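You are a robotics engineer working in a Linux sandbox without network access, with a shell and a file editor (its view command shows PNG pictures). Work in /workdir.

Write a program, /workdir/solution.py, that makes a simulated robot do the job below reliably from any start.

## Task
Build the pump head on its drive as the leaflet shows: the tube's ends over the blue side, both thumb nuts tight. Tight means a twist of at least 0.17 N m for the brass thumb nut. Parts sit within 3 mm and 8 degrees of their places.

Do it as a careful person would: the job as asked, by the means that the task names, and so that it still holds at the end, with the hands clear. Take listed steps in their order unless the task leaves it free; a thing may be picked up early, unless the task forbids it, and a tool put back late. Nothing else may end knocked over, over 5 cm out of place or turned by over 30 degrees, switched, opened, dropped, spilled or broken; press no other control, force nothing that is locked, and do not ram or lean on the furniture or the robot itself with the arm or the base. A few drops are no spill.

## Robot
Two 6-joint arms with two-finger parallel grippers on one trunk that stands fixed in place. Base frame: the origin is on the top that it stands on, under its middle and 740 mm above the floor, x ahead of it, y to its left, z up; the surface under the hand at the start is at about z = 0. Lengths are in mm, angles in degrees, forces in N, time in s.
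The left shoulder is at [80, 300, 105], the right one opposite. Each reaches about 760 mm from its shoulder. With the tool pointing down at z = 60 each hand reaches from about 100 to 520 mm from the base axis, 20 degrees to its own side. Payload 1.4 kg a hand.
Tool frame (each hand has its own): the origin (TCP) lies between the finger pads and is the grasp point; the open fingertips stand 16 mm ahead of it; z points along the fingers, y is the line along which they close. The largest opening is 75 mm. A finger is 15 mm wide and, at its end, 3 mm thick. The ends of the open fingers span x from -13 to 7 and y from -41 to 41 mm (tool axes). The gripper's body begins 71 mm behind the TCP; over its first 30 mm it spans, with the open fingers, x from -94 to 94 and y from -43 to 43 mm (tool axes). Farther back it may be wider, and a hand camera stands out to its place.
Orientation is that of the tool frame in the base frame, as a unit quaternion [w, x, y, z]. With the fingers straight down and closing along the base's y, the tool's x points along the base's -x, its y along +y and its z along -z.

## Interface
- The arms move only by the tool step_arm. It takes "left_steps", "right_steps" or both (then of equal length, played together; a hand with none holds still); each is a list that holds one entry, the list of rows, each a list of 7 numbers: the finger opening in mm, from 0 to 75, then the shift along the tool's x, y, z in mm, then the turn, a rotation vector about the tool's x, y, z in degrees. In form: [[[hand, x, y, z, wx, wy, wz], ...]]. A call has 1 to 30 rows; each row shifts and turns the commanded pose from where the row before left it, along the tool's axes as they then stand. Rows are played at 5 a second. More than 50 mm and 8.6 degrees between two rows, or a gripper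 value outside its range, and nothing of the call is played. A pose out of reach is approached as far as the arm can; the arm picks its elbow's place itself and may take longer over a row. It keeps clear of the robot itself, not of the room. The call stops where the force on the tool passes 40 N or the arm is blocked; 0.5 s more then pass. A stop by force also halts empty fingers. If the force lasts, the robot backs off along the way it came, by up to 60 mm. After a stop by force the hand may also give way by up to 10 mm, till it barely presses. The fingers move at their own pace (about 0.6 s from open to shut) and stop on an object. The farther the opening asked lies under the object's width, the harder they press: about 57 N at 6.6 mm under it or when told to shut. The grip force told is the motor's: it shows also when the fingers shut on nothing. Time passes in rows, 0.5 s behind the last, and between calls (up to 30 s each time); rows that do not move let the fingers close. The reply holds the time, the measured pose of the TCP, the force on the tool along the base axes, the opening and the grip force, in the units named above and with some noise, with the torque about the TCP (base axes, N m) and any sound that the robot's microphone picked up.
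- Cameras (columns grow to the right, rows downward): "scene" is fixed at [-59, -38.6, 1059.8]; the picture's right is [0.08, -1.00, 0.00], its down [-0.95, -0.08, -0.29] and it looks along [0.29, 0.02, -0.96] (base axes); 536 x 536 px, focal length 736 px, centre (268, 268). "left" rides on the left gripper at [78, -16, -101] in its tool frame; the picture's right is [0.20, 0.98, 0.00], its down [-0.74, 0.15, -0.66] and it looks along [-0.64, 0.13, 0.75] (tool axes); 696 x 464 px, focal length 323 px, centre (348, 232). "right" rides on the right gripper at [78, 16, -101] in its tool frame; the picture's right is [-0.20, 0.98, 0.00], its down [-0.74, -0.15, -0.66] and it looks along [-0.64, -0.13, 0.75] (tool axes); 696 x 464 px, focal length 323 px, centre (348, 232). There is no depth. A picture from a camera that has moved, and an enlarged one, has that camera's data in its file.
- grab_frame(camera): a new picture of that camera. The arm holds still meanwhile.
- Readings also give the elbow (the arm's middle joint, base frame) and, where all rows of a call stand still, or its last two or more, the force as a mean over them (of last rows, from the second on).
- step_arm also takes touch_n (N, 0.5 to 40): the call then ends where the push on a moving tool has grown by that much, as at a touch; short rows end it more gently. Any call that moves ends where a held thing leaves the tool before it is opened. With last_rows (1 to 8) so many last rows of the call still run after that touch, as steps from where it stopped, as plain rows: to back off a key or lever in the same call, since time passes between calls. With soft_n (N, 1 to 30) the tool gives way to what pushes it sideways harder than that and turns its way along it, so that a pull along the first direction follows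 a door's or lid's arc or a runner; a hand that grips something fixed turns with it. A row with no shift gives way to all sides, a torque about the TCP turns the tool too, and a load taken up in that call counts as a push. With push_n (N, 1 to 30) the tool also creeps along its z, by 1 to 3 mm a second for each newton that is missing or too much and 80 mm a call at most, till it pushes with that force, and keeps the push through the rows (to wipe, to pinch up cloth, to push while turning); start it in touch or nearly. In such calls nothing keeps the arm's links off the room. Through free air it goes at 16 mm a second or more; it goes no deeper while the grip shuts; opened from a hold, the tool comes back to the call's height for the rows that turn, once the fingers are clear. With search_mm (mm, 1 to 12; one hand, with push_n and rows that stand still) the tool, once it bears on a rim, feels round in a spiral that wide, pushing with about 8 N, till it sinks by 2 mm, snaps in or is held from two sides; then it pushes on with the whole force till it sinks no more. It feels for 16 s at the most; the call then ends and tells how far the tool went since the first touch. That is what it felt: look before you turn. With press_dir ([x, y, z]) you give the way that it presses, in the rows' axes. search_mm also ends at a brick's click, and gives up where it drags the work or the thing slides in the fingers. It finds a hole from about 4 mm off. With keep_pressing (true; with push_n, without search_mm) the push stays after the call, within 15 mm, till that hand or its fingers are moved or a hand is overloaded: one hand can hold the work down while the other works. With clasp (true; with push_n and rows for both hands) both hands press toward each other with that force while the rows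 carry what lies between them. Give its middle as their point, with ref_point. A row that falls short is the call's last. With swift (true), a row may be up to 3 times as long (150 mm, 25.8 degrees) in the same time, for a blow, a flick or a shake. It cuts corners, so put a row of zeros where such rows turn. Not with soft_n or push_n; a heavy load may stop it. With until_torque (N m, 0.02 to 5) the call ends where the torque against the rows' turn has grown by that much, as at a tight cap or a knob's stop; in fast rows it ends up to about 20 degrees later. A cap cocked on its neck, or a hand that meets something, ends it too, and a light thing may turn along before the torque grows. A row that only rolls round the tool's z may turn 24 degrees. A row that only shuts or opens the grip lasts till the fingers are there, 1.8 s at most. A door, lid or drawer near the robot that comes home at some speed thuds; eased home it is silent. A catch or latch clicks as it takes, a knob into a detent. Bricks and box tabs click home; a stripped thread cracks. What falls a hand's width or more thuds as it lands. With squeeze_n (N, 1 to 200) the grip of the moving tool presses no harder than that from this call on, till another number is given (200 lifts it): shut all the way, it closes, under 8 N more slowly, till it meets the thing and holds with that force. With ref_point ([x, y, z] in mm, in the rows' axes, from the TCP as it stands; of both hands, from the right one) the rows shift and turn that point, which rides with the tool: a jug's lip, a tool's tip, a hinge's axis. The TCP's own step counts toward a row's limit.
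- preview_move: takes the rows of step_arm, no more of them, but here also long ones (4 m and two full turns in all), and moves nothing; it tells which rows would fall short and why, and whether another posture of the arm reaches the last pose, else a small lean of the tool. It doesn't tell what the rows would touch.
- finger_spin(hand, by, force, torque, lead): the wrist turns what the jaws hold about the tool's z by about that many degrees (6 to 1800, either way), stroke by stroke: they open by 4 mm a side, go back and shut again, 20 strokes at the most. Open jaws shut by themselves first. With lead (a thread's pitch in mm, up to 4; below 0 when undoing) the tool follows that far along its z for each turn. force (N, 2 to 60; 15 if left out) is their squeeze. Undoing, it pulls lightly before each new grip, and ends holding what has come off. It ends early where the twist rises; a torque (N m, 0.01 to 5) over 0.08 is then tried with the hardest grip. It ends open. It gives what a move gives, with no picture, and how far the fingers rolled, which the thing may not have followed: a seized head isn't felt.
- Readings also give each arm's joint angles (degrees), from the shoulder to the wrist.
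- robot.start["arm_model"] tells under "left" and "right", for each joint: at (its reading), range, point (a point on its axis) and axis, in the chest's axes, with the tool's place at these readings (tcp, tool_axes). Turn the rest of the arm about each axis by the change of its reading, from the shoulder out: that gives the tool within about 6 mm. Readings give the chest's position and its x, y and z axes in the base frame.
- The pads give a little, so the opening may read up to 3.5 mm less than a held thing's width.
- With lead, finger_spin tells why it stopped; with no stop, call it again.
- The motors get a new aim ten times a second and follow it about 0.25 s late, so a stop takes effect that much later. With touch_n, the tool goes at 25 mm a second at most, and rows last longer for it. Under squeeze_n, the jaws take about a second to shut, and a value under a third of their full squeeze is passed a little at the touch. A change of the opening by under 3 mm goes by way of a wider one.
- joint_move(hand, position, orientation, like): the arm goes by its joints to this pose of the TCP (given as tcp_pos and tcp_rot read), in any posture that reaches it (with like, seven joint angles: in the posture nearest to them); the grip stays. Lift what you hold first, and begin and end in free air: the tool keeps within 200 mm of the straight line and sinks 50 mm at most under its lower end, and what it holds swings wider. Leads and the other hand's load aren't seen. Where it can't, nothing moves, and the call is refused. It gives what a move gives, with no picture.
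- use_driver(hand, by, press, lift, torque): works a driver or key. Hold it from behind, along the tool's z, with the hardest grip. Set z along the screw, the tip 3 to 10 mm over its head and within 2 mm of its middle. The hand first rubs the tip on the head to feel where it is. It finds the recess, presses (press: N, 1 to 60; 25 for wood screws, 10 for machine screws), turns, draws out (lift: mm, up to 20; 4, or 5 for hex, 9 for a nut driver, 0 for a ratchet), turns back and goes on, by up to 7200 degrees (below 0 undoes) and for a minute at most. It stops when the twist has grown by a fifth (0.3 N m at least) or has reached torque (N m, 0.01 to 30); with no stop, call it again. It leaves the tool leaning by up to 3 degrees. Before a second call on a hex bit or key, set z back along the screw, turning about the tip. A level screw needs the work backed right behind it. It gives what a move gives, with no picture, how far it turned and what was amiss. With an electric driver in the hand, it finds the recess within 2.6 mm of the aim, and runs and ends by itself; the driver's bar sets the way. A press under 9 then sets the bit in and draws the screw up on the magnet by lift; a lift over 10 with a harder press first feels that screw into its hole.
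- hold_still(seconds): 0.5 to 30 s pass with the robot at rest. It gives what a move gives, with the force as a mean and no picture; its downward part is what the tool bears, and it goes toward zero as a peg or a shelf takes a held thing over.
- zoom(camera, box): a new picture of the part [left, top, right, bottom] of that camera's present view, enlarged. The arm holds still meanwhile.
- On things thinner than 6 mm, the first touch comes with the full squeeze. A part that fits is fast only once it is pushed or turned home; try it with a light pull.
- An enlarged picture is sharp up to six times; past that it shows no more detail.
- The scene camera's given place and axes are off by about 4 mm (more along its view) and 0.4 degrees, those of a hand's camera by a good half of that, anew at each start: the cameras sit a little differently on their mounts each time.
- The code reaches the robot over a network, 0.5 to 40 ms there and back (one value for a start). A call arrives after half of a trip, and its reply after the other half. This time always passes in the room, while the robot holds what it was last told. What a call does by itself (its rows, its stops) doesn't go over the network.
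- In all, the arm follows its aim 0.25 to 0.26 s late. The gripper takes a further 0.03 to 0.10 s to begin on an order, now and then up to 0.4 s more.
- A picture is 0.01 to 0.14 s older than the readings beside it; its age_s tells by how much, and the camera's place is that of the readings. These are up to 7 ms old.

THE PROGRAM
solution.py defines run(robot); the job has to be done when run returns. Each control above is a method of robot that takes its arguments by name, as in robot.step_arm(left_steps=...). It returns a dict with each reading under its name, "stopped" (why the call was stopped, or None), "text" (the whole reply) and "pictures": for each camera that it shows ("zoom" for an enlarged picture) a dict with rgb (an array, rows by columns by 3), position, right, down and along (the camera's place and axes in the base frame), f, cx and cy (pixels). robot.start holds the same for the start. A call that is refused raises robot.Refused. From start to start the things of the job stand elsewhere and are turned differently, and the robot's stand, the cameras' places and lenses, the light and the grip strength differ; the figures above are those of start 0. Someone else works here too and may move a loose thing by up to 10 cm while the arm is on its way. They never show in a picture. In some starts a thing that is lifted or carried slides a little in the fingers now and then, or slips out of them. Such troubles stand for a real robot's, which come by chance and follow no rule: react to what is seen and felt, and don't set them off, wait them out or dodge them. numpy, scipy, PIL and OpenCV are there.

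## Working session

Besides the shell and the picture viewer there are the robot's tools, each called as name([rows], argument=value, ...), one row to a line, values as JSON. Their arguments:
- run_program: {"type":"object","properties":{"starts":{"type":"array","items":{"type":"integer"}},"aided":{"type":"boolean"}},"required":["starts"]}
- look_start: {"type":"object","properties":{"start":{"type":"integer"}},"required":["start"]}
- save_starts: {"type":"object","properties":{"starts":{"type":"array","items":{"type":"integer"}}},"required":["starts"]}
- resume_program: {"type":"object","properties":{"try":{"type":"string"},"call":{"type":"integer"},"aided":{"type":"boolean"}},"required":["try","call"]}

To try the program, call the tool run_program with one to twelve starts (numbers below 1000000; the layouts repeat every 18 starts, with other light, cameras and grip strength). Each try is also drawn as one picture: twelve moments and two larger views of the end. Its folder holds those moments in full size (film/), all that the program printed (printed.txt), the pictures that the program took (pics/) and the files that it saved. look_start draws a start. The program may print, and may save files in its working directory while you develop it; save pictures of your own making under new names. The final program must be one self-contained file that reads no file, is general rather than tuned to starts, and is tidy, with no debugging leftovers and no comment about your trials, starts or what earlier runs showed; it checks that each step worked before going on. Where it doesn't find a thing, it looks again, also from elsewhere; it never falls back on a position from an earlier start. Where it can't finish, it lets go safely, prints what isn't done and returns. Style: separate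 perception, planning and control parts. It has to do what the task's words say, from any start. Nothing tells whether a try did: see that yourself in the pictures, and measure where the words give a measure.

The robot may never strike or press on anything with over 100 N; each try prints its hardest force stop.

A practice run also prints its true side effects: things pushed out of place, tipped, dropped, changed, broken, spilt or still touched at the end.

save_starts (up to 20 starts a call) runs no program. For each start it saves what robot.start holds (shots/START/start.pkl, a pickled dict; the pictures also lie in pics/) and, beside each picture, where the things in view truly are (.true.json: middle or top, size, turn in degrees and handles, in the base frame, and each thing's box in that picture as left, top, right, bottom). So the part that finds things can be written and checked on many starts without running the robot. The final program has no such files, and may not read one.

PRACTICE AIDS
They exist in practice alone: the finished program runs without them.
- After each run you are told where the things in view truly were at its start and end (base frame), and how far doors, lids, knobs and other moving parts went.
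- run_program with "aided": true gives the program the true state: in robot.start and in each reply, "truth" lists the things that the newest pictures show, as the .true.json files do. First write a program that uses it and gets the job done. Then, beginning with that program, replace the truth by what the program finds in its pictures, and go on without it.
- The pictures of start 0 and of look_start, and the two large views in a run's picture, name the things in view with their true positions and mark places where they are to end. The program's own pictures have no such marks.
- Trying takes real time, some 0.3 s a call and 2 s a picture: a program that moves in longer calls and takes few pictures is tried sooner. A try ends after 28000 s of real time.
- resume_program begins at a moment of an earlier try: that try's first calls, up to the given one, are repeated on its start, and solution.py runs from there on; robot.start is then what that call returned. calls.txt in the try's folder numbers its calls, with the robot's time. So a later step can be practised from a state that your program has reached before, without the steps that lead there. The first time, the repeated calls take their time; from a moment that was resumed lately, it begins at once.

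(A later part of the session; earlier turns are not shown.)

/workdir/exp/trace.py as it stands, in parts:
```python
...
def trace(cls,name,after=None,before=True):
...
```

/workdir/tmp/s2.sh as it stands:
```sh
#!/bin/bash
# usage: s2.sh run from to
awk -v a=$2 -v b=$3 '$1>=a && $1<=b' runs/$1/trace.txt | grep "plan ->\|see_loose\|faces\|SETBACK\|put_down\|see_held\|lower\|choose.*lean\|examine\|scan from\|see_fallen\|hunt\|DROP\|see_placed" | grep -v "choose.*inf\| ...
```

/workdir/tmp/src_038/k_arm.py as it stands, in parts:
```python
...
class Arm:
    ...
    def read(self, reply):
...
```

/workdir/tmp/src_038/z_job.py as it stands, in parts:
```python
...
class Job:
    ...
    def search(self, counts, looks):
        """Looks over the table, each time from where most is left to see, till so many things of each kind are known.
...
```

View /workdir/runs/039_start128/film.png

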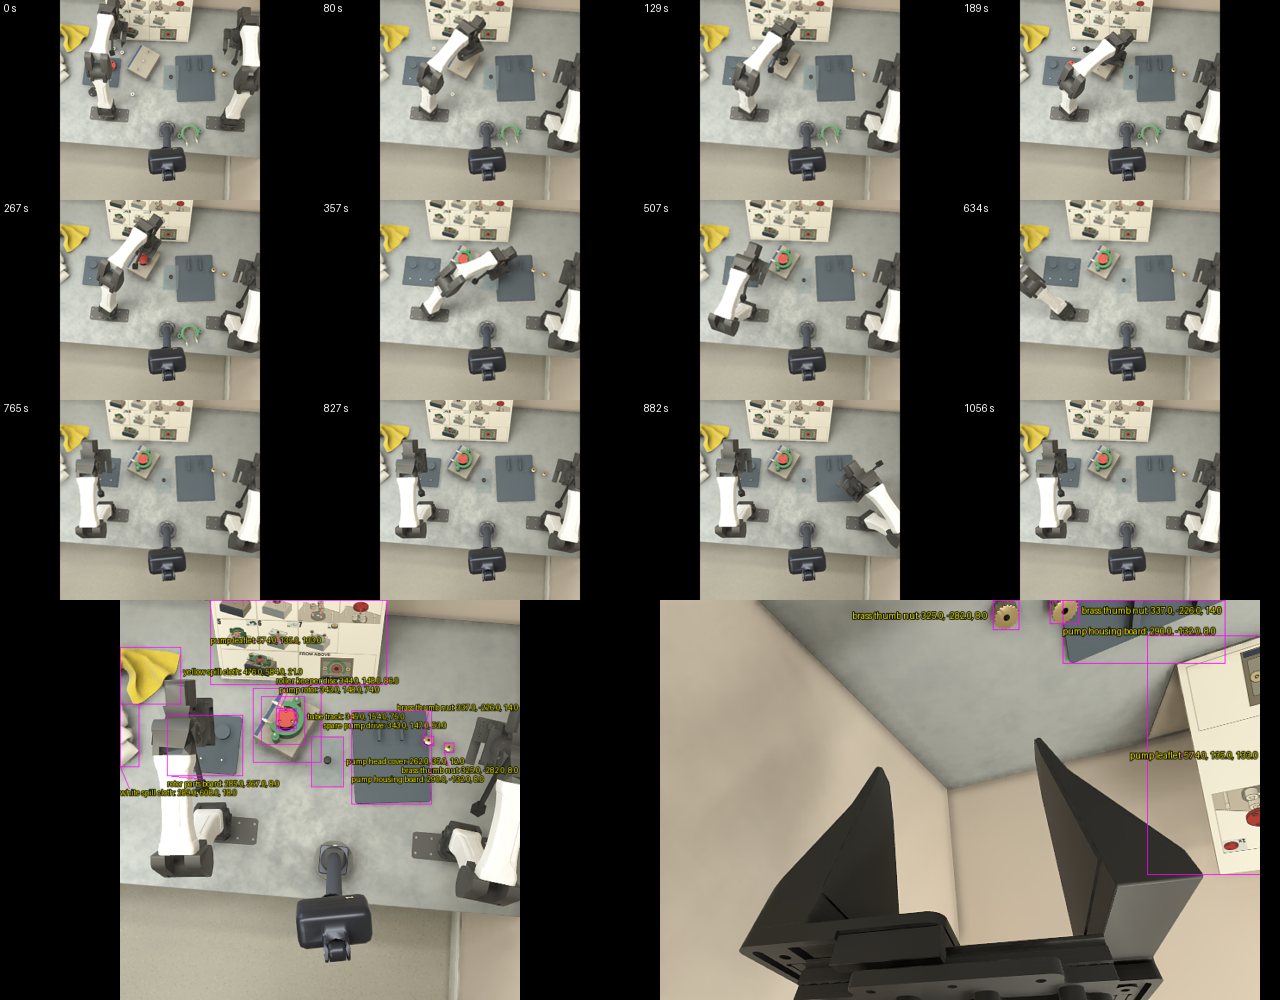

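```bash
cd /workdir; tmp/s2.sh 039_start128 500 800 | grep -v "scan from.*(() ())" | cut -c1-190 | head -80; sed -n '/^def examine/,$p' src/e_find.py; sed -n '/^class Thing/,$p' src/c_models.py
```

```text
 520 680s examine cover s0.93 v0.6 [255.7 36.5 -0.7] y-177.4 t0.8
 530 680s examine cover s0.89 v1.0 [255.0 34.7 1.4] y2.5 t0.3
 554 716s examine cover s0.55 v1.0 [459.1 611.5 4.7] y57.4 t7.0
 554 716s scan from [306. 292. 270.] cpu 6 (() (cover[459.1 611.5 4.7] y57.4 t7.0))
 567 739s examine cover s0.58 v0.6 [366.3 -162.3 -2.8] y93.5 t6.2
 567 739s scan from [ 133. -395. 274.] cpu 7 (() (cover[366.3 -162.3 -2.8] y93.5 t6.2))
 586 767s examine cover s0.65 v0.5 [258.4 46.2 3.7] y4.4 t1.7
 597 787s examine cover s0.58 v0.4 [331.6 157.0 57.2] y155.0 t5.1
 597 787s examine cover s0.68 v0.7 [337.6 168.7 62.5] y154.9 t7.0
 599 787s plan -> (left cover[337.6 168.7 62.5] y154.9 t7.0 seat[ 0. 0. 92.]) cpu 318
 601 802s hunt cover s0.68 v0.3 pic601 moved [ 1.2 12.2 -1.7 -11.6 7.1 -2.3]
 601 802s hunt cover s0.93 v0.2 pic601 moved [-6.5 3.1 -1.2 -0.9 -1.4 67.3]
 602 802s hunt cover s0.70 v0.2 pic602 moved [ 0.1 -0.5 -1.9 -0.6 -2.9 1.1]
 599 787s choose -> 1.0 81.8 lean 0
 602 802s l see_loose -> cover[334.4 161.4 62.5] y154.1 t6.0
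 605 808s hunt cover s0.88 v0.2 pic605 moved [ 0. 0.1 -6.4 -0.2 -1. -0.3]
 609 814s SETBACK in settle the left arm has met something
 620 821s plan -> (left cover[334.4 161.4 62.5] y154.1 t6.0 seat[ 0. 0. 92.]) cpu 332
 626 840s hunt cover s0.68 v0.3 pic626 moved [ 1. -2.6 -1.2 2.4 3.8 -1.5]
 626 840s hunt cover s0.82 v0.2 pic626 moved [ 4.3 -7.5 0.5 -0.2 5.8 64.5]
 627 840s hunt cover s0.77 v0.2 pic627 moved [-1.5 -1.6 -1. 2.6 -0.2 0.1]
 624 835s choose -> 1.0 77.6 lean 0
 627 840s SETBACK in see_loose the cover is not where it was
 654 864s examine cover s0.85 v0.7 [255.4 34.7 -0.1] y2.4 t0.4
 670 877s examine cover s0.89 v1.0 [255.0 34.6 1.1] y2.4 t0.4
 677 895s examine cover s0.92 v0.6 [256.9 41.4 1.6] y2.6 t0.8
 683 901s examine cover s0.61 v0.5 [356.0 -70.4 5.8] y101.2 t5.3
 695 916s examine cover s0.88 v0.6 [255.2 37.2 0.0] y2.6 t0.2
 695 916s examine cover s0.89 v0.6 [255.3 37.2 -0.2] y-177.4 t0.3
 701 923s examine cover s0.90 v0.9 [255.9 39.3 1.5] y2.4 t0.8
 707 930s examine cover s0.90 v1.0 [255.5 39.3 1.3] y2.5 t0.7
 714 940s examine cover s0.86 v1.0 [257.1 31.5 1.0] y2.9 t0.8
 734 965s examine cover s0.56 v0.5 [364.8 -156.9 4.1] y97.6 t1.7
 734 965s scan from [ 238. -396. 267.] cpu 4 (() (cover[364.8 -156.9 4.1] y97.6 t1.7))
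 747 984s examine cover s0.88 v0.9 [255.8 37.5 2.8] y2.9 t0.6
 754 995s examine cover s0.57 v0.4 [258.5 35.1 1.8] y2.2 t3.4
 765 1014s plan -> (left cover[364.8 -156.9 4.1] y97.6 t1.7 seat[ 0. 0. 92.]) cpu 423
 768 1026s hunt cover s0.65 v0.3 pic768 moved [-11.7 -22.5 -15.7 3.8 7.6 -7.3]
 768 1026s hunt cover s0.58 v0.4 pic768 moved [-10.8 -16.7 -11. 1.6 2.3 7.5]
 769 1026s hunt cover s0.67 v0.3 pic769 moved [-3.3 -3.5 -3.2 0.3 0.2 -0.2]
 766 1021s choose -> 1.0 9.9 lean 30
 769 1026s l see_loose -> cover[392.4 -173.3 -7.9] y90.2 t9.5
 774 1036s hunt cover s0.32 v0.2 pic774 moved [-10.9 9.5 3.3 1.2 -2.9 -4.8]
 769 1026s choose -> 1.0 81.2 lean 25
 780 1046s l lower -> 14.5
 780 1046s SETBACK in pick the fingers do not get down beside the cover
def examine(view, model, poses, reach, screens, askew=False):
    """Fits a model that rests near one of the poses."""
    places = np.array([frame[:3, 3] for frame in poses])
    crop = view.cropped(np.vstack([places, places + UP * model.height]), model.radius * 1.3 + reach + 10,
                        25 / model.radius ** 0.7)
    may_tilt = askew or model in (ROTOR, DISC, TRACK, COVER)
    tilt = 15.0 if askew else 8.0 if may_tilt else 5.0 if model in PARTS else view.doubt
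    spread = [6, 6, 2 + 2 * view.doubt, tilt, tilt, 8]
    fit = hunt(crop, model, poses, reach, spread, screens, 0.8, 0.45, rounds=3 * may_tilt)
    if reach > 20:
        level = pose(view.on_level(view.project(fit.frame[:3, 3]), poses[0][2, 3]), yaw=yaw_of(fit.frame))
        fit = max(fit, match(crop, model, variants(level, view, (-3, 0, 3)), min(reach / 3, 20), spread, screens))
    return weighed(crop, model, fit, screens, 0.6 if model.radius > 20 else 0.8)


LOOSE = [10, 10, 10, 8, 8, 10]


def spot_loose(view, part, screens):
    """The rough pose of a loose part: as it should rest, or failing that in any way in which it may."""
    def sought(poses):
        return weighed(view, model, hunt(view, model, poses, 36, LOOSE, screens), screens)

    model, foot = part.model, part.middle * [1, 1, 0] + UP * part.corners[:, 2].min()
    turns = {ROTOR: range(0, 120, 12), DISC: range(0, 120, 15), NUT: (0, 9), ROLLER: (0,)}.get(model, (-6, 0, 6))
    fit = sought(variants(part.frame, view, turns, (-12, -4, 4, 12)))
    return part.least_turned((fit if fit.score > 0.75 else max(fit, *map(sought, rests(model, foot)))).frame)


def fit_loose(view, model, frame, screens):
    """Fits a loose part in a close picture; a nut either way up, as its faces tell."""
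    if model is not NUT:
        return fit_near(view, model, frame, LOOSE, 4, screens)
    fits = [fit_near(view, NUT, way, LOOSE, 4, screens) for way in (frame, frame @ NUT_TURNED_OVER)]
    fit = max(fits, key=lambda fit: refine(view, NUT_FACES, fit.frame, [0.3] * 6, 0.5, screens).score)
    return Fit(frame) if on_its_side(fit.frame) and not brassy(view, fit.frame, screens) else fit


def find_fallen(view, model, built, screens):
    """Seeks a part that rests, perhaps askew, on the built things, of which the drive is the first."""
    step, heights = max(25.0, model.radius), np.arange(STUD_TOP, DECK - 3, -2.0)
    screens, fits = screens + [thing.screen for thing in built], []
    for place in apply(built[0].frame, table_grid((step / 2 - 75, 76), (step / 2 - 62, 63), step, 0.0).reshape(-1, 3)):
        under = [any(thing.distance(place + UP * (z - 1)) < 0 for thing in built) for z in heights]
        foot = place + UP * heights[np.argmax(under)]
        fits += [examine(view, model, poses, 0.7 * step, screens, askew=True) for poses in rests(model, foot)]
    found = [Thing(model, fit.frame) for fit in sorted(fits, reverse=True) if fit.score > CLUES[model].sure - 0.1]
    return [thing for thing in found if thing.on_drive and not any(map(thing.repeats, built))][:1]


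def find_leaflet(view, screens):
    """The leaflet stands somewhere on the far side of the table and faces the robot."""
    poses = [pose([x, y, 0], yaw=yaw) for x in range(500, 720, 50) for y in range(-350, 351, 50) for yaw in range(-114, -65, 4)]
    fit = examine(view, LEAFLET, poses, 45, screens)
    return [Thing(LEAFLET, fit.frame)] if fit.score > 0.7 else []


def candidates(table, model, things, screens):
    """Fits of a model at the places that answer to its clue, as (fit, model)."""
    clue, view = CLUES[model], table.view
    spots = table.spots(clue)[:missing(model, things) + (7 if clue.surround else 2)] if missing(model, things) else []
    places = [footing(view, model, spot, things) for spot in spots]
    return [(max(examine(view, model, poses, clue.reach, screens) for poses in rests(model, place)), model) for place in places]


def missing(model, things):
    return max(CLUES[model].count - sum(thing.model is model for thing in things), 0)


def scan(view, known, screens, shunned=()):
    """Finds in a view the things that are neither known nor shunned; gives the sure ones and the doubtful ones."""
    things = known + ([] if any(thing.model is LEAFLET for thing in known) else find_leaflet(view, screens))
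    screens = screens + [thing.screen for thing in things if thing.model not in BOARDS]
    table, doubtful = TableMap(view, screens), []
    for rivals in ((DRIVE,), BOARDS, (TRACK,), (DISC,), (NUT,), (ROLLER,), (ROTOR,), (COVER,)):
        found = [candidate for model in rivals for candidate in candidates(table, model, things, screens)]
        for fit, model in sorted(found, key=first, reverse=True):
            thing = Thing(model, fit.frame)
            if not missing(model, things) or any(thing.may_be(other, view) for other in [*things, *doubtful, *shunned]):
                continue
            if fit.score > CLUES[model].sure:
                things.append(thing)
                if model not in BOARDS:
                    screens.append(thing.screen)
                    table.blank(thing.screen)
            elif fit.score > CLUES[model].sure - 0.15:
                doubtful.append(thing)
    return things[len(known):], doubtful
class Thing:
    """A model at its place in the base frame."""

    def __init__(self, model, frame):
        self.model, self.frame = model, frame
        self.mounted = False

    @property
    def corners(self):
        return apply(self.frame, self.model.corners)

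    @property
    def middle(self):
        return apply(self.frame, UP * self.model.height / 2)

    @property
    def lying(self):
        return tilt_of(self.frame) > 45

    @property
    def on_drive(self):
        return self.middle[2] > DECK

    @property
    def screen(self):
        return KNOB if self.model is COVER else self.model.solid, self.frame, 0.3

    @property
    def obstacle(self):
        """The solid to keep clear of, with its pose; the leaflet is only seen from afar and gets more room."""
        return self.model.solid, self.frame @ pose([0, -15 * (self.model is LEAFLET), 0])

    def distance(self, point, reach=40.0):
        return self.model.solid.distance(apply(inv(self.frame), [point]), reach)[0]

    def least_turned(self, frame):
        """Among the poses that look like the given one, the one that is least turned from the thing's own."""
        change = inv(self.frame) @ frame
        turn = yaw_of(change) if tilt_of(change) < 20 else 0.0
        return frame @ pose(yaw=math.remainder(turn, self.model.period or 1e-3) - turn)

    def repeats(self, other):
        """Whether the two are of one kind and take up the same room."""
        return self.model is other.model and np.linalg.norm(self.middle - other.middle) < 1.5 * self.model.radius

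    def may_be(self, other, view):
        """Whether the two are alike and lie on nearly one line of sight."""
        alike = self.model is other.model or {self.model, other.model} == set(BOARDS)
        aside = np.linalg.norm(np.cross(other.middle - self.middle, unit(self.middle - view.eye)))
        return alike and aside < min(self.model.radius, 60) + 8 * view.doubt
```

```bash
cd /workdir; tmp/s2.sh 039_start130 465 720 | grep -v "scan from.*(() ())" | cut -c1-150 | head -60; echo; tmp/s2.sh 039_start118 235 440 | cut -c1-150 | head -60; grep -n "class Fit" -A22 src/d_fit.py
```

```text
 469 731s r see_placed -> nut[-54.1 -0.8 96.4] y174.9 t0.4
 470 733s plan -> (right nut[173.3 -311.2 0.3] y1.4 t1.5 seat[54. 0. 97.]) cpu 103
 472 738s hunt nut s0.86 v1.0 pic472 moved [ 5.3 -13.7 -17.6 -3.7 -2. -8.2]
 473 738s hunt nut s0.58 v1.0 pic473 moved [ 0.7 0.7 3.3 2.3 -1.8 -0.5]
 473 738s refine nut faces s0.85 v1.0 pic473 moved [ 0. -0. 0. -0. -0. 0.]
 473 738s refine nut faces s0.16 v1.0 pic473 moved [-0. -0.1 0. -0. 0. -0. ]
 470 733s choose -> -1.0 4.1 lean 0
 473 738s r see_loose -> nut[177.4 -319.8 0.3] y2.8 t1.7
 473 738s choose -> -1.0 4.2 lean 0
 478 748s r lower -> 0.9
 481 751s SETBACK in see_held the nut is not in the hand as it should be
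 494 765s examine housing board s0.88 v0.8 [350.8 -400.9 2.5] y98.8 t1.0
 494 765s examine nut s0.94 v1.0 [176.0 -322.0 0.5] y-0.1 t2.4
 494 765s scan from [ 228. -129. 260.] cpu 2 ((housing board[350.8 -400.9 2.5] y98.8 t1.0 nut[176.0 -322.0 0.5] y-0.1 t2.
 494 765s plan -> (right nut[176.0 -322.0 0.5] y-0.1 t2.4 seat[54. 0. 97.]) cpu 112
 500 780s hunt nut s0.91 v1.0 pic500 moved [ 1.8 0.2 -13. -1.8 -0.9 -9.1]
 501 780s hunt nut s0.57 v1.0 pic501 moved [ 1.1 0.8 4.2 2.7 -1.3 -0.1]
 501 780s refine nut faces s0.81 v1.0 pic501 moved [-0. -0. 0. -0. -0. 0.]
 501 780s refine nut faces s0.21 v1.0 pic501 moved [ 0. -0. 0. -0. -0. 0.]
 498 771s choose -> -1.0 9.4 lean 0
 501 780s r see_loose -> nut[174.6 -317.9 0.5] y-0.1 t1.6
 501 780s choose -> -1.0 9.5 lean 0
 508 792s r lower -> 0.4
 511 795s SETBACK in see_held the nut is not in the hand as it should be
 524 809s examine nut s0.92 v1.0 [174.0 -314.4 1.0] y5.3 t2.4
 530 814s examine nut s0.91 v1.0 [173.4 -311.9 -0.4] y5.7 t2.4
 540 814s examine nut s0.87 v1.0 [179.1 -316.2 -0.0] y4.9 t2.0
 546 820s examine nut s0.86 v1.0 [173.3 -312.0 0.6] y6.0 t1.5
 558 827s examine nut s0.92 v1.0 [173.6 -313.0 1.4] y6.1 t2.9
 568 827s examine nut s0.90 v1.0 [179.1 -316.0 0.0] y6.0 t1.1
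 593 848s examine nut s0.57 v1.0 [517.2 395.3 10.7] y-103.8 t88.6
 600 858s examine nut s0.85 v1.0 [177.0 -315.8 1.9] y5.6 t1.4
 632 888s examine nut s0.85 v1.0 [233.2 -116.6 100.3] y2.4 t1.4
 632 888s examine nut s0.79 v1.0 [231.3 -114.5 102.6] y3.2 t2.2
 632 888s examine nut s0.68 v0.6 [235.6 -119.6 97.0] y2.1 t0.7
 638 915s examine nut s0.57 v0.9 [240.7 -115.8 106.1] y-157.7 t67.1
 638 915s examine nut s0.80 v0.9 [234.0 -121.0 98.6] y2.2 t0.7
 638 915s examine nut s0.84 v0.9 [235.6 -120.1 97.3] y1.0 t0.8
 638 915s examine nut s0.60 v1.0 [228.1 -133.6 114.1] y135.6 t94.0
 638 915s examine nut s0.65 v1.0 [227.9 -126.5 104.5] y-16.6 t1.6
 638 915s SETBACK in plan no nut can be found
 650 963s examine nut s0.91 v1.0 [173.5 -310.1 -2.4] y6.2 t2.6
 650 963s examine nut s0.60 v1.0 [180.6 -309.5 11.8] y-149.1 t89.0
 650 963s scan from [ 286. -412. 290.] cpu 1 ((nut[173.5 -310.1 -2.4] y6.2 t2.6) ())
 652 963s plan -> (right nut[173.5 -310.1 -2.4] y6.2 t2.6 seat[54. 0. 97.]) cpu 215
 658 984s hunt nut s0.84 v1.0 pic658 moved [ 2.3 -9. -11.2 -3.2 -3. -10.1]
 659 984s hunt nut s0.59 v1.0 pic659 moved [ 0.7 0.6 2.9 2.6 -2.1 17.3]
 659 984s refine nut faces s0.80 v1.0 pic659 moved [ 0. -0. 0. -0. -0. -0.]
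 659 984s refine nut faces s0.16 v1.0 pic659 moved [ 0. -0.1 0. -0. -0. 0. ]
 656 980s choose -> -1.0 14.4 lean 0
 659 984s r see_loose -> nut[174.2 -314.3 -2.4] y5.8 t1.2
 659 984s choose -> -1.0 17.3 lean 0
 669 1001s r lower -> 0.8
 672 1004s r see_held -> hold [ 2.59 -0.01 21.54] axis [ -0.15 -0.23 -57.3 ] width 23.5
 676 1012s r see_held -> hold [ 2.49 0. 21.76] axis [ -0.22 -0.38 -57.3 ] width 23.5
 682 1018s r see_held -> hold [ 2.75 0.11 21.75] axis [ -1.55 -0.94 -57.27] width 23.5
 692 1031s r see_held -> hold [ 2.02 -0.39 21.38] axis [ 2.41 2.27 -57.2 ] width 23.7
 702 1049s r see_placed -> nut[53.9 -1.2 101.7] y-56.0 t0.2

 236 322s l lower -> -1.3
 239 325s l see_held -> hold [ 7.69 -38.1 40.22] axis [-14.69 -0.33 -55.38] width 12.9
 242 330s l see_held -> hold [ 7.59 -38.07 40.44] axis [-14.59 -0.28 -55.41] width 12.9
 248 336s hunt track s0.77 v0.8 pic248 moved [ 0.2 -0.1 0.2 -0.2 -0.4 0.1]
 248 336s l see_held -> hold [ 7.43 -38.35 40.24] axis [-14.48 0.1 -55.44] width 12.5
 258 350s l see_held -> hold [ 7.52 -38.36 40.04] axis [-14.55 0.22 -55.42] width 12.5
 264 357s hunt track s0.76 v0.9 pic264 moved [-0.5 -0.5 6.9 1.9 -1.3 -0.1]
 264 357s l see_placed -> track[-0.1 0.1 64.9] y-0.1 t2.3
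 264 357s SETBACK in insert the track does not sit right
 274 364s plan -> (left track[439.4 76.0 62.2] y-91.2 t2.2 seat[ 0. 0. 58.]) cpu 71
 280 375s hunt track s0.85 v0.9 pic280 moved [-5.8 1.8 5.4 0.4 0.4 0.8]
 278 372s choose -> 1.0 16.2 lean 20
 281 375s l see_loose -> track[442.4 78.9 62.2] y-91.0 t2.5
 281 375s choose -> 1.0 14.8 lean 20
 287 383s l lower -> 0.5
 290 386s l see_held -> hold [ 11.86 -38.6 38.73] axis [-19.39 0.81 -53.91] width 12.5
 293 387s l see_held -> hold [ 12.29 -38.67 38.3 ] axis [-19.59 0.85 -53.84] width 12.5
 299 394s hunt track s0.79 v0.9 pic299 moved [-0. -0. 0.1 -0. -0. 0. ]
 299 394s l see_held -> hold [ 12.29 -38.72 38.23] axis [-19.58 0.9 -53.84] width 12.5
 308 405s l see_held -> hold [ 11.53 -38.72 39. ] axis [-19.23 0.92 -53.97] width 12.5
 314 412s l see_held -> hold [ 11.62 -38.75 38.85] axis [-19.25 1. -53.96] width 12.5
 325 426s l see_held -> hold [ 11.5 -39.1 38.36] axis [-19.35 1.65 -53.91] width 12.5
 331 433s l see_held -> hold [ 12.08 -39.21 37.64] axis [-19.62 1.71 -53.81] width 12.5
 341 445s l see_held -> hold [ 11.93 -39.2 37.64] axis [-19.51 1.72 -53.85] width 12.5
 349 456s hunt track s0.77 v0.8 pic349 moved [-4.3 0.5 0.6 -0.4 -1.1 -0.1]
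 349 456s l see_placed -> track[-4.0 0.3 58.6] y-0.1 t1.2
 349 456s SETBACK in insert the track does not sit right
 359 464s plan -> (left track[439.8 80.0 58.6] y-91.2 t1.2 seat[ 0. 0. 58.]) cpu 80
 365 474s hunt track s0.88 v0.8 pic365 moved [-0.2 -1.4 1.7 0.8 1.1 0.7]
 363 472s choose -> 1.0 17.2 lean 15
 366 474s l see_loose -> track[440.1 78.6 58.6] y-90.3 t0.2
 366 474s choose -> 1.0 19.1 lean 15
 374 486s l lower -> 1.2
 377 489s l see_held -> hold [ 9.06 -38.59 41.92] axis [-14.69 0.63 -55.38] width 12.5
 380 490s l see_held -> hold [ 8.83 -38.68 42.12] axis [-14.61 0.69 -55.4 ] width 12.5
 386 497s l see_held -> hold [ 8.94 -38.63 41.87] axis [-14.76 0.71 -55.36] width 12.5
 396 510s l see_held -> hold [ 8.62 -39.01 41.31] axis [-14.54 1.46 -55.41] width 12.5
 402 516s l see_placed -> track[-0.1 -0.4 57.9] y-0.1 t0.1
 402 516s plan -> (right cover[191.0 -393.4 -1.4] y177.7 t0.2 seat[ 0. 0. 92.]) cpu 82
 409 529s hunt cover s0.90 v1.0 pic409 moved [ 0.6 1.2 1.7 0.9 -1. -0.4]
 407 523s choose -> -1.0 5.3 lean 30
 410 529s r see_loose -> cover[191.8 -398.0 -1.4] y177.4 t1.5
 410 529s choose -> -1.0 4.9 lean 30
 417 538s r lower -> 1.9
 420 542s hunt cover s0.72 v0.8 pic420 moved [ 0.1 0.4 -0. 0. -0.1 -0.1]
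 420 542s r see_held -> hold [ 8.54 0.07 28.62] axis [-28.67 -0.09 -49.61] width 18.3
 424 547s r see_held -> hold [ 8.13 -0.14 28.66] axis [-28.02 0.22 -49.98] width 18.3
 429 552s r see_held -> hold [ 8.45 0.11 28.67] axis [-28.27 -0.2 -49.84] width 18.3
 439 566s r see_held -> hold [ 8.41 0.12 28.69] axis [-28.07 -0.2 -49.95] width 18.3
140:class Fit:
141-    """A model's pose; the share tells how much of it is in view, the score how much of that was found there."""
142-
143-    def __init__(self, frame, score=0.0, share=0.0):
144-        self.frame, self.score, self.share = frame, score, share
145-
146-    @property
147-    def merit(self):
148-        """The score, which counts for less where hardly anything of the model is in view."""
149-        return self.score * min(self.share / 0.25, 1)
150-
151-    def __lt__(self, other):
152-        return self.merit < other.merit
153-
154-
155-def support(slope, weights, hit):
156-    """The share of the edges that were found, halfway between its mean and its value in the worst direction."""
157-    across = unit(slope)
158-    found, expected = (across.T @ (across * w[:, None]) + np.eye(2) * pad for w, pad in ((weights * hit, 1), (weights, 2)))
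159-    return (np.linalg.eigvals(np.linalg.solve(expected, found)).real.min() + (hit * weights).sum() / weights.sum()) / 2
160-
161-
162-def refine(view, model, frame, spread, reach, screens=()):
```

```bash
cd /workdir; awk '$1>=296 && $1<=335' runs/039_start116/trace.txt | cut -c1-150 | sed 's/   */ /g' | head -40; echo; awk '$1>=38 && $1<=70' runs/039_start125/trace.txt | cut -c1-150 | sed 's/   */ /g'| head -30; echo; awk '$1>=316 && $1<=330' runs/039_start128/trace.txt | cut -c1-150 | sed 's/   */ /g'; sed -n 318,330p runs/039_start128/calls.txt | cut -c1-200
```

```text
 300 353s examine track s0.93 v0.9 [180.4 -522.2 -0.4] y152.3 t1.1
 300 353s examine track s0.92 v0.9 [180.4 -522.2 -0.5] y152.3 t1.1
 300 353s scan from [ 310. -258. 300.] cpu 3 ((track[180.4 -522.2 -0.4] y152.3 t1.1) ())
 300 353s choose -> 1.0 inf 
 300 353s choose -> -1.0 6.1 lean 5
 300 353s plan -> (right track[180.4 -522.2 -0.4] y152.3 t1.1 seat[ 0. 0. 58.]) cpu 94
 300 353s r pick (track[180.4 -522.2 -0.4] y152.3 t1.1 seat[ 0. 0. 58.])
 300 353s choose -> -1.0 6.1 lean 5
 301 360s r travel -> q [-65. 6. 109. 64. 86. -44.] at [ 164. -554. 77.]
 302 360s hunt track s0.86 v0.8 pic302 moved [-4.1 -5.4 5.4 -0.1 -0.8 0.4]
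 303 360s refine track s0.81 v0.8 pic303 moved [-0.1 -0.1 -0.2 0. 0.1 -0.1]
 303 360s match housing board s0.76 v0.4 pic302 moved [ 2.8 3.7 3.1 -2.6 0.3 1. ]
 303 360s r see_loose -> track[188.4 -519.4 -0.4] y152.6 t1.4
 303 360s choose -> -1.0 6.2 lean 5
 304 361s r slide -> miss [-2.14 -2.11 5.21] F [-1.0, -0.8, 0.2] T [0.0, 0.02, 0.03]
 305 363s r settle -> miss [-1.9 0.45 -0.18] rot [0.42 0.37 0.15]
 306 363s refine track s0.81 v0.7 pic306 moved [-0.5 -1.1 0.1 0.2 -0.1 0.2]
 308 366s r settle -> miss [-0.48 0.58 -0.72] rot [-0.33 -0.16 -0. ]
 309 368s r slide -> miss [-0.31 -1.04 1.79] F [0.5, 0.1, 0.3] T [0.06, 0.02, -0.02]
 309 368s r lower -> 1.8
 311 370s r slide -> miss [-1.07 0.74 -9.15] F [-0.7, 0.1, -2.1] T [-0.04, 0.01, 0.01]
 312 370s SETBACK in see_held the track is not in the hand as it should be
 312 370s recover ()
 312 370s l get_clear ()
 313 371s !! stopped step_arm stopped in row 2 (right hand): the held thing left the tool; the commanded pose is now the measured one
 314 372s r get_clear ()
 316 374s locate_drive ()
 316 374s withdraw ()
 317 377s r travel -> q [-10. -28. 101. 81. 88. -2.] at [ 239. -325. 229.]
 318 377s examine drive s0.88 v0.9 [289.4 -129.9 0.3] y-172.3 t0.0
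 318 377s mount (seat[ 0. 0. 58.])
 318 377s plan (seat[ 0. 0. 58.])
 318 377s search ((track) 16)
 319 380s r travel -> q [-36. -25. 110. 85. 89. 1.] at [ 184. -386. 177.]
 324 380s examine track s0.93 v1.0 [180.2 -518.5 -2.5] y154.8 t1.2
 324 380s examine track s0.57 v1.0 [180.3 -518.7 -2.7] y162.1 t1.0
 324 380s scan from [ 116. -313. 258.] cpu 5 ((track[180.2 -518.5 -2.5] y154.8 t1.2) ())
 324 380s choose -> 1.0 inf 
 324 380s choose -> -1.0 4.0 lean 5
 324 380s plan -> (right track[180.2 -518.5 -2.5] y154.8 t1.2 seat[ 0. 0. 58.]) cpu 101

 38 68s r travel -> q [ 27. -24. 110. 85. 90. 0.] at [ 193. -233. 178.]
 39 68s match fingertips s0.90 v1.0 pic39 moved [ 0. 0. -0. 0. -0. -0.]
 40 68s hunt drive s0.87 v1.0 pic40 moved [ 0.6 -11.9 9.1 -3.5 0.5 -0.8]
 40 68s r see_drive -> bias [ 0.65 1.52 0.8 0.31 2.29 -0.48 0.18 0.4 -0.11]
 41 68s refine drive s0.84 v1.0 pic41 moved [ 0.1 0.2 0. -0.1 0. -0. ]
 41 68s r see_drive -> bias [ 0.79 1.68 0.71 0.34 2.41 -0.35 0.17 0.58 -0.04]
 41 68s r pick (rotor[284.5 158.5 11.6] y100.5 t0.3 seat[ 0. 0. 58.])
 41 68s choose -> -1.0 32.4 lean 20
 42 72s r travel -> q [64. 45. 36. 75. 95. 23.] at [281. 149. 138.]
 43 72s hunt rotor s0.92 v0.5 pic43 moved [ 3.2 -10.1 -26.4 -0.5 -0.1 -60.2]
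 44 72s refine rotor s0.95 v0.5 pic44 moved [ 0.5 -0.6 -1.1 -0.1 -0.4 0.4]
 44 72s match rotor board s0.69 v0.3 pic43 moved [ 6.8 8.9 -4.6 0.2 0.5 -1.1]
 44 72s r see_loose -> rotor[280.2 165.9 4.1] y100.7 t0.6
 44 72s choose -> -1.0 66.5 lean 30
 45 76s r slide -> miss [ 0.94 -1.14 -6.95] F [1.9, 2.1, 1.0] T [-0.03, 0.01, 0.02]
 46 77s r settle -> miss [ 0.91 -0.23 0.11] rot [ 0.28 0.25 -0.26]
 47 77s refine rotor s0.90 v0.6 pic47 moved [-2.5 3. -0.1 -0.2 -0.4 -0.1]
 49 81s r settle -> miss [-0.36 -0.54 0.26] rot [ 0.13 -0.43 0.08]
 50 82s r slide -> miss [-0.13 1.66 7.3 ] F [0.3, 1.6, 4.8] T [-0.18, -0.05, -0.02]
 52 85s r lower -> 6.2
 52 85s SETBACK in pick the fingers do not get down beside the rotor
 52 85s recover ()
 52 85s l get_clear ()
 54 87s r get_clear ()
 57 90s r slide -> miss [ -0.52 -1.56 -11.31] F [0.0, 0.0, -1.5] T [0.02, -0.01, 0.0]
 57 90s locate_drive ()
 57 90s withdraw ()
 58 95s r travel -> q [ -8. -28. 100. 82. 90. 0.] at [ 234. -324. 237.]
 59 95s examine drive s0.91 v1.0 [232.2 -212.2 -3.4] y166.2 t0.4
 59 95s mount (seat[ 0. 0. 58.])

 316 396s l travel -> q [50. 31. 77. 65. 84. 16.] at [286. -18. 69.]
 317 396s hunt cover s0.89 v0.8 pic317 moved [-6.8 0.2 7. -0.9 0.4 0. ]
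 318 396s refine cover s0.86 v0.8 pic318 moved [ 0.1 -0. 0. -0. 0.3 -0.2]
 318 396s match housing board s0.65 v0.3 pic317 moved [-3.9 2.3 -2.4 -1.1 0.1 -1.3]
 318 396s l see_loose -> cover[281.1 -19.2 2.8] y3.5 t7.0
 318 396s choose -> 1.0 2.6 lean 0
 319 398s l slide -> miss [ 0.5 -1.51 -1.29] F [0.1, 0.6, 0.0] T [0.02, 0.0, -0.01]
 320 399s l settle -> miss [-2.89 -1.01 -5.5 ] rot [0.43 0.56 0.12]
 321 399s refine cover s0.91 v0.8 pic321 moved [-0.9 -0.1 -0.2 0.2 -0.1 -0.1]
 324 404s l settle -> miss [-0.5 0.33 -1.58] rot [-0.19 0.16 0.76]
 325 406s l slide -> miss [-0.19 -1.61 4.69] F [0.1, 0.3, 0.9] T [0.0, 0.03, -0.02]
 326 408s l lower -> -5.2
 328 410s l slide -> miss [ -1.71 2.38 -11.62] F [-0.9, 1.1, -0.8] T [-0.03, -0.01, 0.01]
 329 410s SETBACK in see_held the cover is not in the hand as it should be
 329 410s recover ()
 329 410s l get_clear ()
 330 411s !! stopped step_arm stopped in row 2 (left hand): the held thing left the tool; the commanded pose is now the measured one
318 396.4 s zoom
319 397.7 s step_arm
320 399.2 s step_arm
321 399.2 s zoom
322 401.0 s step_arm
323 402.7 s step_arm
324 404.2 s step_arm
325 405.8 s step_arm
326 407.5 s step_arm
327 408.6 s step_arm
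328 410.3 s step_arm
329 410.3 s zoom
330 411.1 s step_arm
```

```bash
cd /workdir; python3 - <<'E'
import re,glob,collections
S=collections.defaultdict(list);C=collections.defaultdict(list)
for f in sorted(glob.glob('runs/03[5679]_start*/trace.txt')):
    L=open(f).read().split('\n');last=None
    for i,l in enumerate(L):
        m=re.search(r'see_loose -> (\w+)\[',l)
        if m:
            n=l.split()[0];fits=[(float(a),float(b)) for x in L[max(i-12,0):i] for a,b in re.findall(r'(?:refine|hunt) '+m[1]+r' s([\d.]+) v([\d.]+) pic'+n+' ',x)]
            if fits: s=max(fits);S[m[1]].append((s[0],s[1],f[5:-10].replace('_start',':')+'/'+n))
        m=re.search(r'choose -> \S+ ([\d.]+)',l)
        if m: last=float(m[1])
        m=re.search(r'lower -> (\S+)',l)
        if m: C['ok' if float(m[1])<=4.5 else 'bad'].append((last,f[5:-10].replace('_start',':')+'/'+l.split()[0]))
for k,v in S.items(): print(k,len(v),' '.join(f'{a:.2f}/{b}@{c}' for a,b,c in sorted(v)[:7]),'| low share',' '.join(f'{a:.2f}/{b}@{c}' for a,b,c in sorted(v,key=lambda x:x[1])[:4]))
for k,v in C.items(): print(k,len(v),sorted(v,reverse=True)[:22])
E
grep -n "^CLUES" -B14 -A12 src/e_find.py; sed -n '/^def brassy/,/^def examine/p' src/e_find.py
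```

```text
rotor 58 0.72/1.0@039:121/38 0.73/0.9@035:82/27 0.77/0.9@037:102/388 0.77/1.0@036:98/272 0.78/1.0@035:81/49 0.79/0.9@039:118/21 0.79/1.0@035:89/166 | low share 0.95/0.5@039:125/44 0.86/0.5@039:125/70 0.89/0.8@035:77/26 0.95/0.8@037:109/216
roller 161 0.64/1.0@035:86/171 0.65/1.0@037:104/351 0.69/1.0@036:101/270 0.69/1.0@036:98/487 0.69/1.0@039:130/143 0.70/0.8@036:92/573 0.72/1.0@039:130/140 | low share 0.81/0.1@036:92/601 0.75/0.4@039:122/134 0.80/0.6@035:77/308 0.75/0.6@036:98/490
disc 35 0.67/0.4@039:125/243 0.88/1.0@036:99/330 0.93/0.6@037:112/284 0.94/1.0@035:72/209 0.94/1.0@035:82/184 0.94/1.0@036:95/286 0.94/1.0@039:117/214 | low share 0.97/0.4@035:73/171 0.67/0.4@039:125/243 0.93/0.6@037:112/284 0.97/0.7@035:76/187
track 47 0.74/0.9@039:118/281 0.75/0.9@035:74/218 0.76/0.8@035:76/225 0.76/0.9@035:84/214 0.76/0.9@039:115/254 0.76/1.0@036:100/403 0.76/1.0@036:100/432 | low share 0.79/0.6@035:72/251 0.88/0.6@036:94/518 0.84/0.6@037:113/331 0.81/0.6@039:131/218
cover 33 0.67/0.3@039:128/769 0.69/0.8@039:125/313 0.70/0.2@039:128/602 0.71/0.8@039:131/254 0.72/0.8@039:121/250 0.72/0.9@036:95/359 0.72/0.9@037:113/402 | low share 0.70/0.2@039:128/602 0.67/0.3@039:128/769 0.85/0.7@035:74/310 0.80/0.7@035:85/256
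nut 210 0.64/1.0@036:94/203 0.65/1.0@036:94/181 0.66/1.0@036:90/268 0.67/0.0@036:101/162 0.68/0.6@037:105/174 0.69/1.0@036:94/160 0.69/1.0@036:94/224 | low share 0.67/0.0@036:101/162 0.94/0.1@036:101/165 0.87/0.1@036:101/188 0.88/0.2@036:92/341
ok 476 [(357.9, '036:90/140'), (317.2, '037:105/184'), (212.8, '036:101/221'), (203.9, '037:102/319'), (172.7, '036:90/68'), (85.9, '035:77/70'), (71.9, '037:111/285'), (71.2, '036:97/113'), (68.4, '039:125/81'), (63.9, '039:115/533'), (57.2, '039:122/141'), (46.8, '037:102/272'), (45.5, '035:84/34'), (43.5, '037:103/190'), (41.7, '035:74/532'), (41.1, '035:77/212'), (37.3, '037:104/103'), (36.3, '037:105/319'), (34.0, '037:107/163'), (32.9, '037:113/78'), (32.4, '037:111/71'), (29.8, '037:105/291')]
bad 8 [(81.3, '035:77/266'), (81.2, '039:128/780'), (75.5, '035:77/290'), (66.5, '039:125/52'), (61.9, '035:77/317'), (32.5, '036:92/583'), (18.9, '035:72/155'), (8.4, '036:101/144')]
2-
3-# ---------------------------------------------------------------- perception: finding things on the table
4-
5-class Clue:
6-    """How a kind of thing shows from afar: a patch of some colour at some height, set off from a ring around it.
7-
8-    A fit is sought within reach of the patch, in turns a step apart, and is believed if it scores over sure.
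9-    """
10-
11-    def __init__(self, count, look, height, patch, surround, least, reach, step, sure):
12-        self.count, self.look, self.height, self.patch, self.surround = count, np.float32(look), height, patch, surround
13-        self.least, self.reach, self.step, self.sure = least, reach, step, sure
14-
15-
16:CLUES = {DRIVE: Clue(1, (1.1, 0.2, -1.0), DECK, (0, 50), (95, 115), 0.05, 30, 4, 0.65),
17-         BOARDS[1]: Clue(1, (-1.0, -0.3, 0.8), 6, (0, 95), None, 0.1, 60, 3, 0.66),
18-         BOARDS[0]: Clue(1, (-1.0, -0.3, 0.8), 6, (0, 75), None, 0.1, 60, 3, 0.66),
19-         TRACK: Clue(1, GREEN, 30, (25, 50), (70, 90), 0.05, 25, 6, 0.6),
20-         DISC: Clue(1, RED, 16, (0, 22), (34, 44), 0.15, 12, 15, 0.6),
21-         NUT: Clue(2, (0.3, 0.7, -1.0), 14, (0, 11), (18, 28), 0.14, 8, 9, 0.76),
22-         ROLLER: Clue(3, LIGHT, 16, (3.5, 9), (12, 22), 0.14, 7, 20, 0.73),
23-         ROTOR: Clue(1, (0, -0.2, -0.8), 10, (0, 22), (32, 42), 0.15, 14, 12, 0.66),
24-         COVER: Clue(1, DARK, 24, (0, 8), (17, 25), 0.25, 10, 4, 0.7)}
25-
26-
27-def table_grid(xs, ys, cell, z):
28-    return np.stack(np.meshgrid(np.arange(*xs, cell), np.arange(*ys, cell), [z]), -1)[:, :, 0]
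def brassy(view, frame, screens):
    """Whether most of the colours are those of brass where a nut is taken to be."""
    points = apply(frame, NUT.cloud * [0.8, 0.8, 1])
    pixels = view.project(points)
    pixels = pixels[view.contains(pixels, 2) & ~screened(points, view.eye, screens)]
    return len(pixels) and np.percentile(np.log(view.sample(pixels[None]).clip(0) + 12) @ CLUES[NUT].look, 30) > 0.11


def weighed(view, model, fit, screens, enough=0.25):
    """Counts it against a fit if too little of it shows, or if it lies on its side, where any stripe may look like a nut."""
    score = fit.score * min(fit.share / enough, 1)
    if on_its_side(fit.frame):
        score -= 0.08 if model is not NUT else 0.02 if brassy(view, fit.frame, screens) else 0.4
    return Fit(fit.frame, score, fit.share)


def examine(view, model, poses, reach, screens, askew=False):
```

```bash
cd /workdir; tmp/s2.sh 039_start115 520 740 | grep -v "see_held\|see_placed\|faces" | cut -c1-130 | head -48; echo; tmp/s2.sh 039_start117 140 175 | cut -c1-130 | head -14; echo; tmp/s2.sh 039_start125 214 250 | cut -c1-130 | head -16
```

```text
 525 797s plan -> (left nut[440.8 -5.2 0.1] y15.2 t1.0 seat[54. 0. 97.]) cpu 114
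 527 822s hunt nut s0.92 v0.9 pic527 moved [39.3 21.9 13.9 -2.4 -2.6 -9.4]
 528 822s hunt nut s0.56 v0.9 pic528 moved [ 3.2 -4.3 5.1 1.3 -1.4 -0.9]
 525 797s choose -> 1.0 94.0 lean 0
 528 822s l see_loose -> nut[467.4 28.0 13.0] y15.7 t1.6
 531 828s hunt nut s0.97 v0.7 pic531 moved [-1.4 4.3 -3.9 0.1 -0.3 -0. ]
 528 822s choose -> 1.0 63.9 lean 0
 533 831s l lower -> -3.6
 536 834s hunt nut s0.89 v0.7 pic536 moved [-0.2 3.9 -4. 0.3 0.4 -1.1]
 537 837s SETBACK in travel the left arm was stopped on its way: stopped in row 11 (left hand): the held thing left the to
 548 847s examine nut s0.83 v1.0 [361.9 254.5 113.7] y9.6 t1.3
 548 847s examine nut s0.84 v1.0 [361.7 254.6 113.9] y-8.2 t1.2
 548 847s examine nut s0.65 v1.0 [351.0 255.4 124.2] y2.5 t85.3
 554 874s examine nut s0.88 v1.0 [364.4 248.9 111.4] y-7.3 t1.0
 554 874s examine nut s0.69 v1.0 [360.1 240.5 115.9] y-7.5 t3.7
 554 874s examine nut s0.87 v0.9 [367.4 253.4 108.8] y10.0 t1.1
 554 874s examine nut s0.86 v1.0 [363.8 247.7 112.1] y9.7 t1.5
 554 874s examine nut s0.62 v0.8 [346.9 225.2 118.5] y11.6 t29.0
 560 910s examine nut s0.77 v1.0 [464.7 111.4 7.2] y-2.3 t3.3
 560 910s scan from [280. -70. 281.] cpu 1 ((nut[464.7 111.4 7.2] y-2.3 t3.3) ())
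 560 910s plan -> (left nut[464.7 111.4 7.2] y-2.3 t3.3 seat[54. 0. 97.]) cpu 177
 563 920s hunt nut s0.84 v1.0 pic563 moved [ 9.8 -2.8 -3.5 -3.3 1.3 -8.6]
 561 916s choose -> 1.0 2.9 lean 0
 564 920s l see_loose -> nut[471.3 114.8 23.7] y9.2 t177.9
 568 920s plan -> (left nut[471.3 114.8 23.7] y9.2 t177.9 spot[185. 30. 0.] lying) cpu 192
 570 940s hunt nut s0.91 v1.0 pic570 moved [ -2.8 2.3 4.5 1. -1.3 -10.3]
 571 940s hunt nut s0.69 v1.0 pic571 moved [-0.1 0.2 -3.7 0.5 -2.2 -0.7]
 568 920s choose -> 1.0 28.7 lean 30
 571 940s l see_loose -> nut[469.7 111.7 29.9] y-165.9 t176.7
 574 949s hunt nut s0.93 v1.0 pic574 moved [ 0.4 2.2 20.3 -1. -0.8 -7.7]
 571 940s choose -> 1.0 39.2 lean 30
 575 949s l see_loose -> nut[469.5 111.1 29.9] y-81.1 t176.3
 578 954s hunt nut s0.69 v1.0 pic578 moved [ 2.7 1.4 5. -1.8 1.7 0.3]
 575 949s choose -> 1.0 24.1 lean 30
 584 964s l lower -> 2.4
 587 966s hunt nut s0.81 v0.9 pic587 moved [ 3. 0.7 5.5 -1.4 2.4 -0.7]
 587 966s l put_down ((spot[185. 30. 0.] lying))
 597 978s plan -> (right nut[186.3 37.4 11.8] y-100.0 t90.0 spot[125. -75. 0.]) cpu 214
 600 1004s hunt nut s0.88 v0.9 pic600 moved [-20.5 -22.3 -24.9 3.9 1.2 -8.4]
 601 1004s hunt nut s0.47 v0.9 pic601 moved [ 2.5 0.8 5.2 3.1 2. -19.1]
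 598 1001s choose -> -1.0 1.1 lean -50
 601 1004s r see_loose -> nut[164.1 56.8 24.3] y-105.5 t90.2
 604 1010s hunt nut s0.91 v1.0 pic604 moved [ 1.6 -4.5 -5.4 0.1 -0. 0.1]
 601 1004s choose -> -1.0 2.0 lean -50
 610 1019s r lower -> -0.8
 613 1022s r put_down ((spot[125. -75. 0.]))
 619 1033s plan -> (left nut[125.0 -75.0 0.0] y-105.0 t0.0 seat[54. 0. 97.]) cpu 217
 622 1042s hunt nut s0.92 v1.0 pic622 moved [15.7 41.8 11.6 -3.4 -3.1 9.1]

 140 178s l see_placed -> roller[-0.2 17.7 66.2] y105.5 t0.5
 140 178s plan -> (right roller[445.4 -56.5 -0.1] y0.0 t0.7 seat[16. -9. 8.]) cpu 58
 147 190s hunt roller s0.62 v0.3 pic147 moved [26.8 36.3 9.5 24.8 -3.4 -3.1]
 147 190s hunt roller s0.67 v1.0 pic147 moved [-67.1 18.3 25.9 2. 6.5 -6.8]
 147 190s hunt roller s0.59 v0.2 pic147 moved [-16.4 -22.4 30.1 68.6 -9.1 -13.8]
 148 190s hunt roller s0.52 v0.9 pic148 moved [-0.4 2. 0.6 0.7 -3.9 9.4]
 145 186s choose -> -1.0 3.5 lean 0
 148 190s SETBACK in see_loose the roller is not where it was
 164 209s examine roller s0.91 v1.0 [473.7 -1.9 0.1] y-0.0 t0.6
 164 209s examine roller s0.65 v1.0 [465.5 -4.3 9.8] y17.1 t92.4
 164 209s examine roller s0.55 v1.0 [490.3 434.5 1.1] y-0.0 t0.9
 164 209s scan from [ 27. -143. 1081.] cpu 2 ((roller[473.7 -1.9 0.1] y-0.0 t0.6) ())
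 164 209s plan -> (right roller[473.7 -1.9 0.1] y-0.0 t0.6 seat[16. -9. 8.]) cpu 75
 170 220s hunt roller s0.79 v1.0 pic170 moved [-2.8 2.7 2.6 -0.2 0. -8.3]

 217 298s hunt roller s0.63 v0.8 pic217 moved [-0.9 0.1 1.1 0. 0.9 -0. ]
 217 298s r see_placed -> roller[-15.5 -7.8 66.8] y-153.6 t0.9
 217 298s plan -> (right disc[314.1 24.0 14.8] y9.8 t0.7 seat[ 0 0 24]) cpu 81
 219 302s hunt disc s0.70 v0.3 pic219 moved [ 0.1 6. -20.2 1.2 -21.1 -62.4]
 219 302s hunt disc s0.66 v0.5 pic219 moved [ -5.2 6.9 -8.9 11.4 -0.9 -47.7]
 220 302s hunt disc s0.50 v0.3 pic220 moved [ 0.6 -0.1 0.1 2.8 7.8 7.8]
 217 298s choose -> -1.0 5.8 lean 0
 220 302s SETBACK in see_loose the disc is not where it was
 236 312s examine disc s0.82 v1.0 [314.5 24.0 14.4] y9.8 t0.8
 236 312s scan from [ -95. 28. 1143.] cpu 3 ((disc[314.5 24.0 14.4] y9.8 t0.8) ())
 236 312s plan -> (right disc[314.5 24.0 14.4] y9.8 t0.8 seat[ 0 0 24]) cpu 88
 242 322s hunt disc s0.63 v0.8 pic242 moved [ -2.2 0.8 -19.2 0.6 -0.5 -60. ]
 242 322s hunt disc s0.76 v0.3 pic242 moved [ -3.8 7.8 -7.5 -6.9 -6. -53.3]
 243 322s hunt disc s0.67 v0.4 pic243 moved [ 0.5 -0.5 0. 3.7 4.3 4.2]
 240 318s choose -> -1.0 6.3 lean 0
 243 322s r see_loose -> disc[306.7 24.1 14.4] y11.0 t3.8
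```

```bash
cd /workdir; export OMP_NUM_THREADS=1 OPENBLAS_NUM_THREADS=1; python3 tmp/fits.py 039_start125:219,220,242,243 0.75; awk '$1>=217 && $1<=250' runs/039_start125/trace.txt | cut -c1-150 | sed 's/   */ /g' | grep -v "slide\|settle" | head -40
```

```text
 217 298s refine roller s0.61 v0.8 pic217 moved [-0.1 -0. 0.6 -0.1 0.6 -0. ]
 217 298s hunt roller s0.63 v0.8 pic217 moved [-0.9 0.1 1.1 0. 0.9 -0. ]
 217 298s r see_placed -> roller[-15.5 -7.8 66.8] y-153.6 t0.9
 217 298s mount (seat[ 0 0 24])
 217 298s plan (seat[ 0 0 24])
 217 298s choose -> 1.0 141.3 lean 30
 217 298s choose -> -1.0 5.8 lean 0
 217 298s plan -> (right disc[314.1 24.0 14.8] y9.8 t0.7 seat[ 0 0 24]) cpu 81
 217 298s r pick (disc[314.1 24.0 14.8] y9.8 t0.7 seat[ 0 0 24])
 217 298s choose -> -1.0 5.8 lean 0
 218 302s r travel -> q [51. 40. 60. 76. 89. 3.] at [315. 24. 71.]
 219 302s hunt disc s0.70 v0.3 pic219 moved [ 0.1 6. -20.2 1.2 -21.1 -62.4]
 219 302s hunt disc s0.66 v0.5 pic219 moved [ -5.2 6.9 -8.9 11.4 -0.9 -47.7]
 220 302s refine disc s0.37 v0.4 pic220 moved [ 0.2 0.1 0.5 -1.8 2.8 -0.6]
 220 302s hunt disc s0.50 v0.3 pic220 moved [ 0.6 -0.1 0.1 2.8 7.8 7.8]
 220 302s SETBACK in see_loose the disc is not where it was
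 220 302s recover ()
 220 302s l get_clear ()
 222 307s r get_clear ()
 224 308s locate_drive ()
 224 308s withdraw ()
 225 312s r travel -> q [ -8. -29. 100. 82. 90. -0.] at [ 236. -328. 232.]
 226 312s examine drive s0.95 v1.0 [231.4 -211.7 -1.2] y166.2 t0.1
 226 312s mount (seat[ 0 0 24])
 226 312s plan (seat[ 0 0 24])
 226 312s search ((disc) 16)
 236 312s examine disc s0.82 v1.0 [314.5 24.0 14.4] y9.8 t0.8
 236 312s scan from [ -95. 28. 1143.] cpu 3 ((disc[314.5 24.0 14.4] y9.8 t0.8) ())
 236 312s choose -> 1.0 136.4 lean 30
 236 312s choose -> -1.0 6.3 lean 0
 236 312s plan -> (right disc[314.5 24.0 14.4] y9.8 t0.8 seat[ 0 0 24]) cpu 88
 236 312s r meet_drive ()
 237 318s r travel -> q [ 27. -27. 109. 85. 90. 1.] at [ 191. -232. 188.]
 238 318s match fingertips s0.91 v1.0 pic238 moved [ 0. -0. -0. 0. -0. -0.]
 239 318s hunt drive s0.86 v1.0 pic239 moved [ -0.4 -12.5 3.7 -3.2 0.4 -0.5]
 239 318s r see_drive -> bias [ 0.6 1.29 -0.17 1.29 2.13 -0.35 0.03 0.54 0.73]
 240 318s refine drive s0.87 v1.0 pic240 moved [-0.5 -0.1 -0. -0.2 0.6 -0.5]
 240 318s r see_drive -> bias [ 0.41 1.95 -0.55 1.57 1.82 -0.95 0.53 0.18 1.11]
 240 318s r pick (disc[314.5 24.0 14.4] y9.8 t0.8 seat[ 0 0 24])
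 240 318s choose -> -1.0 6.3 lean 0
```

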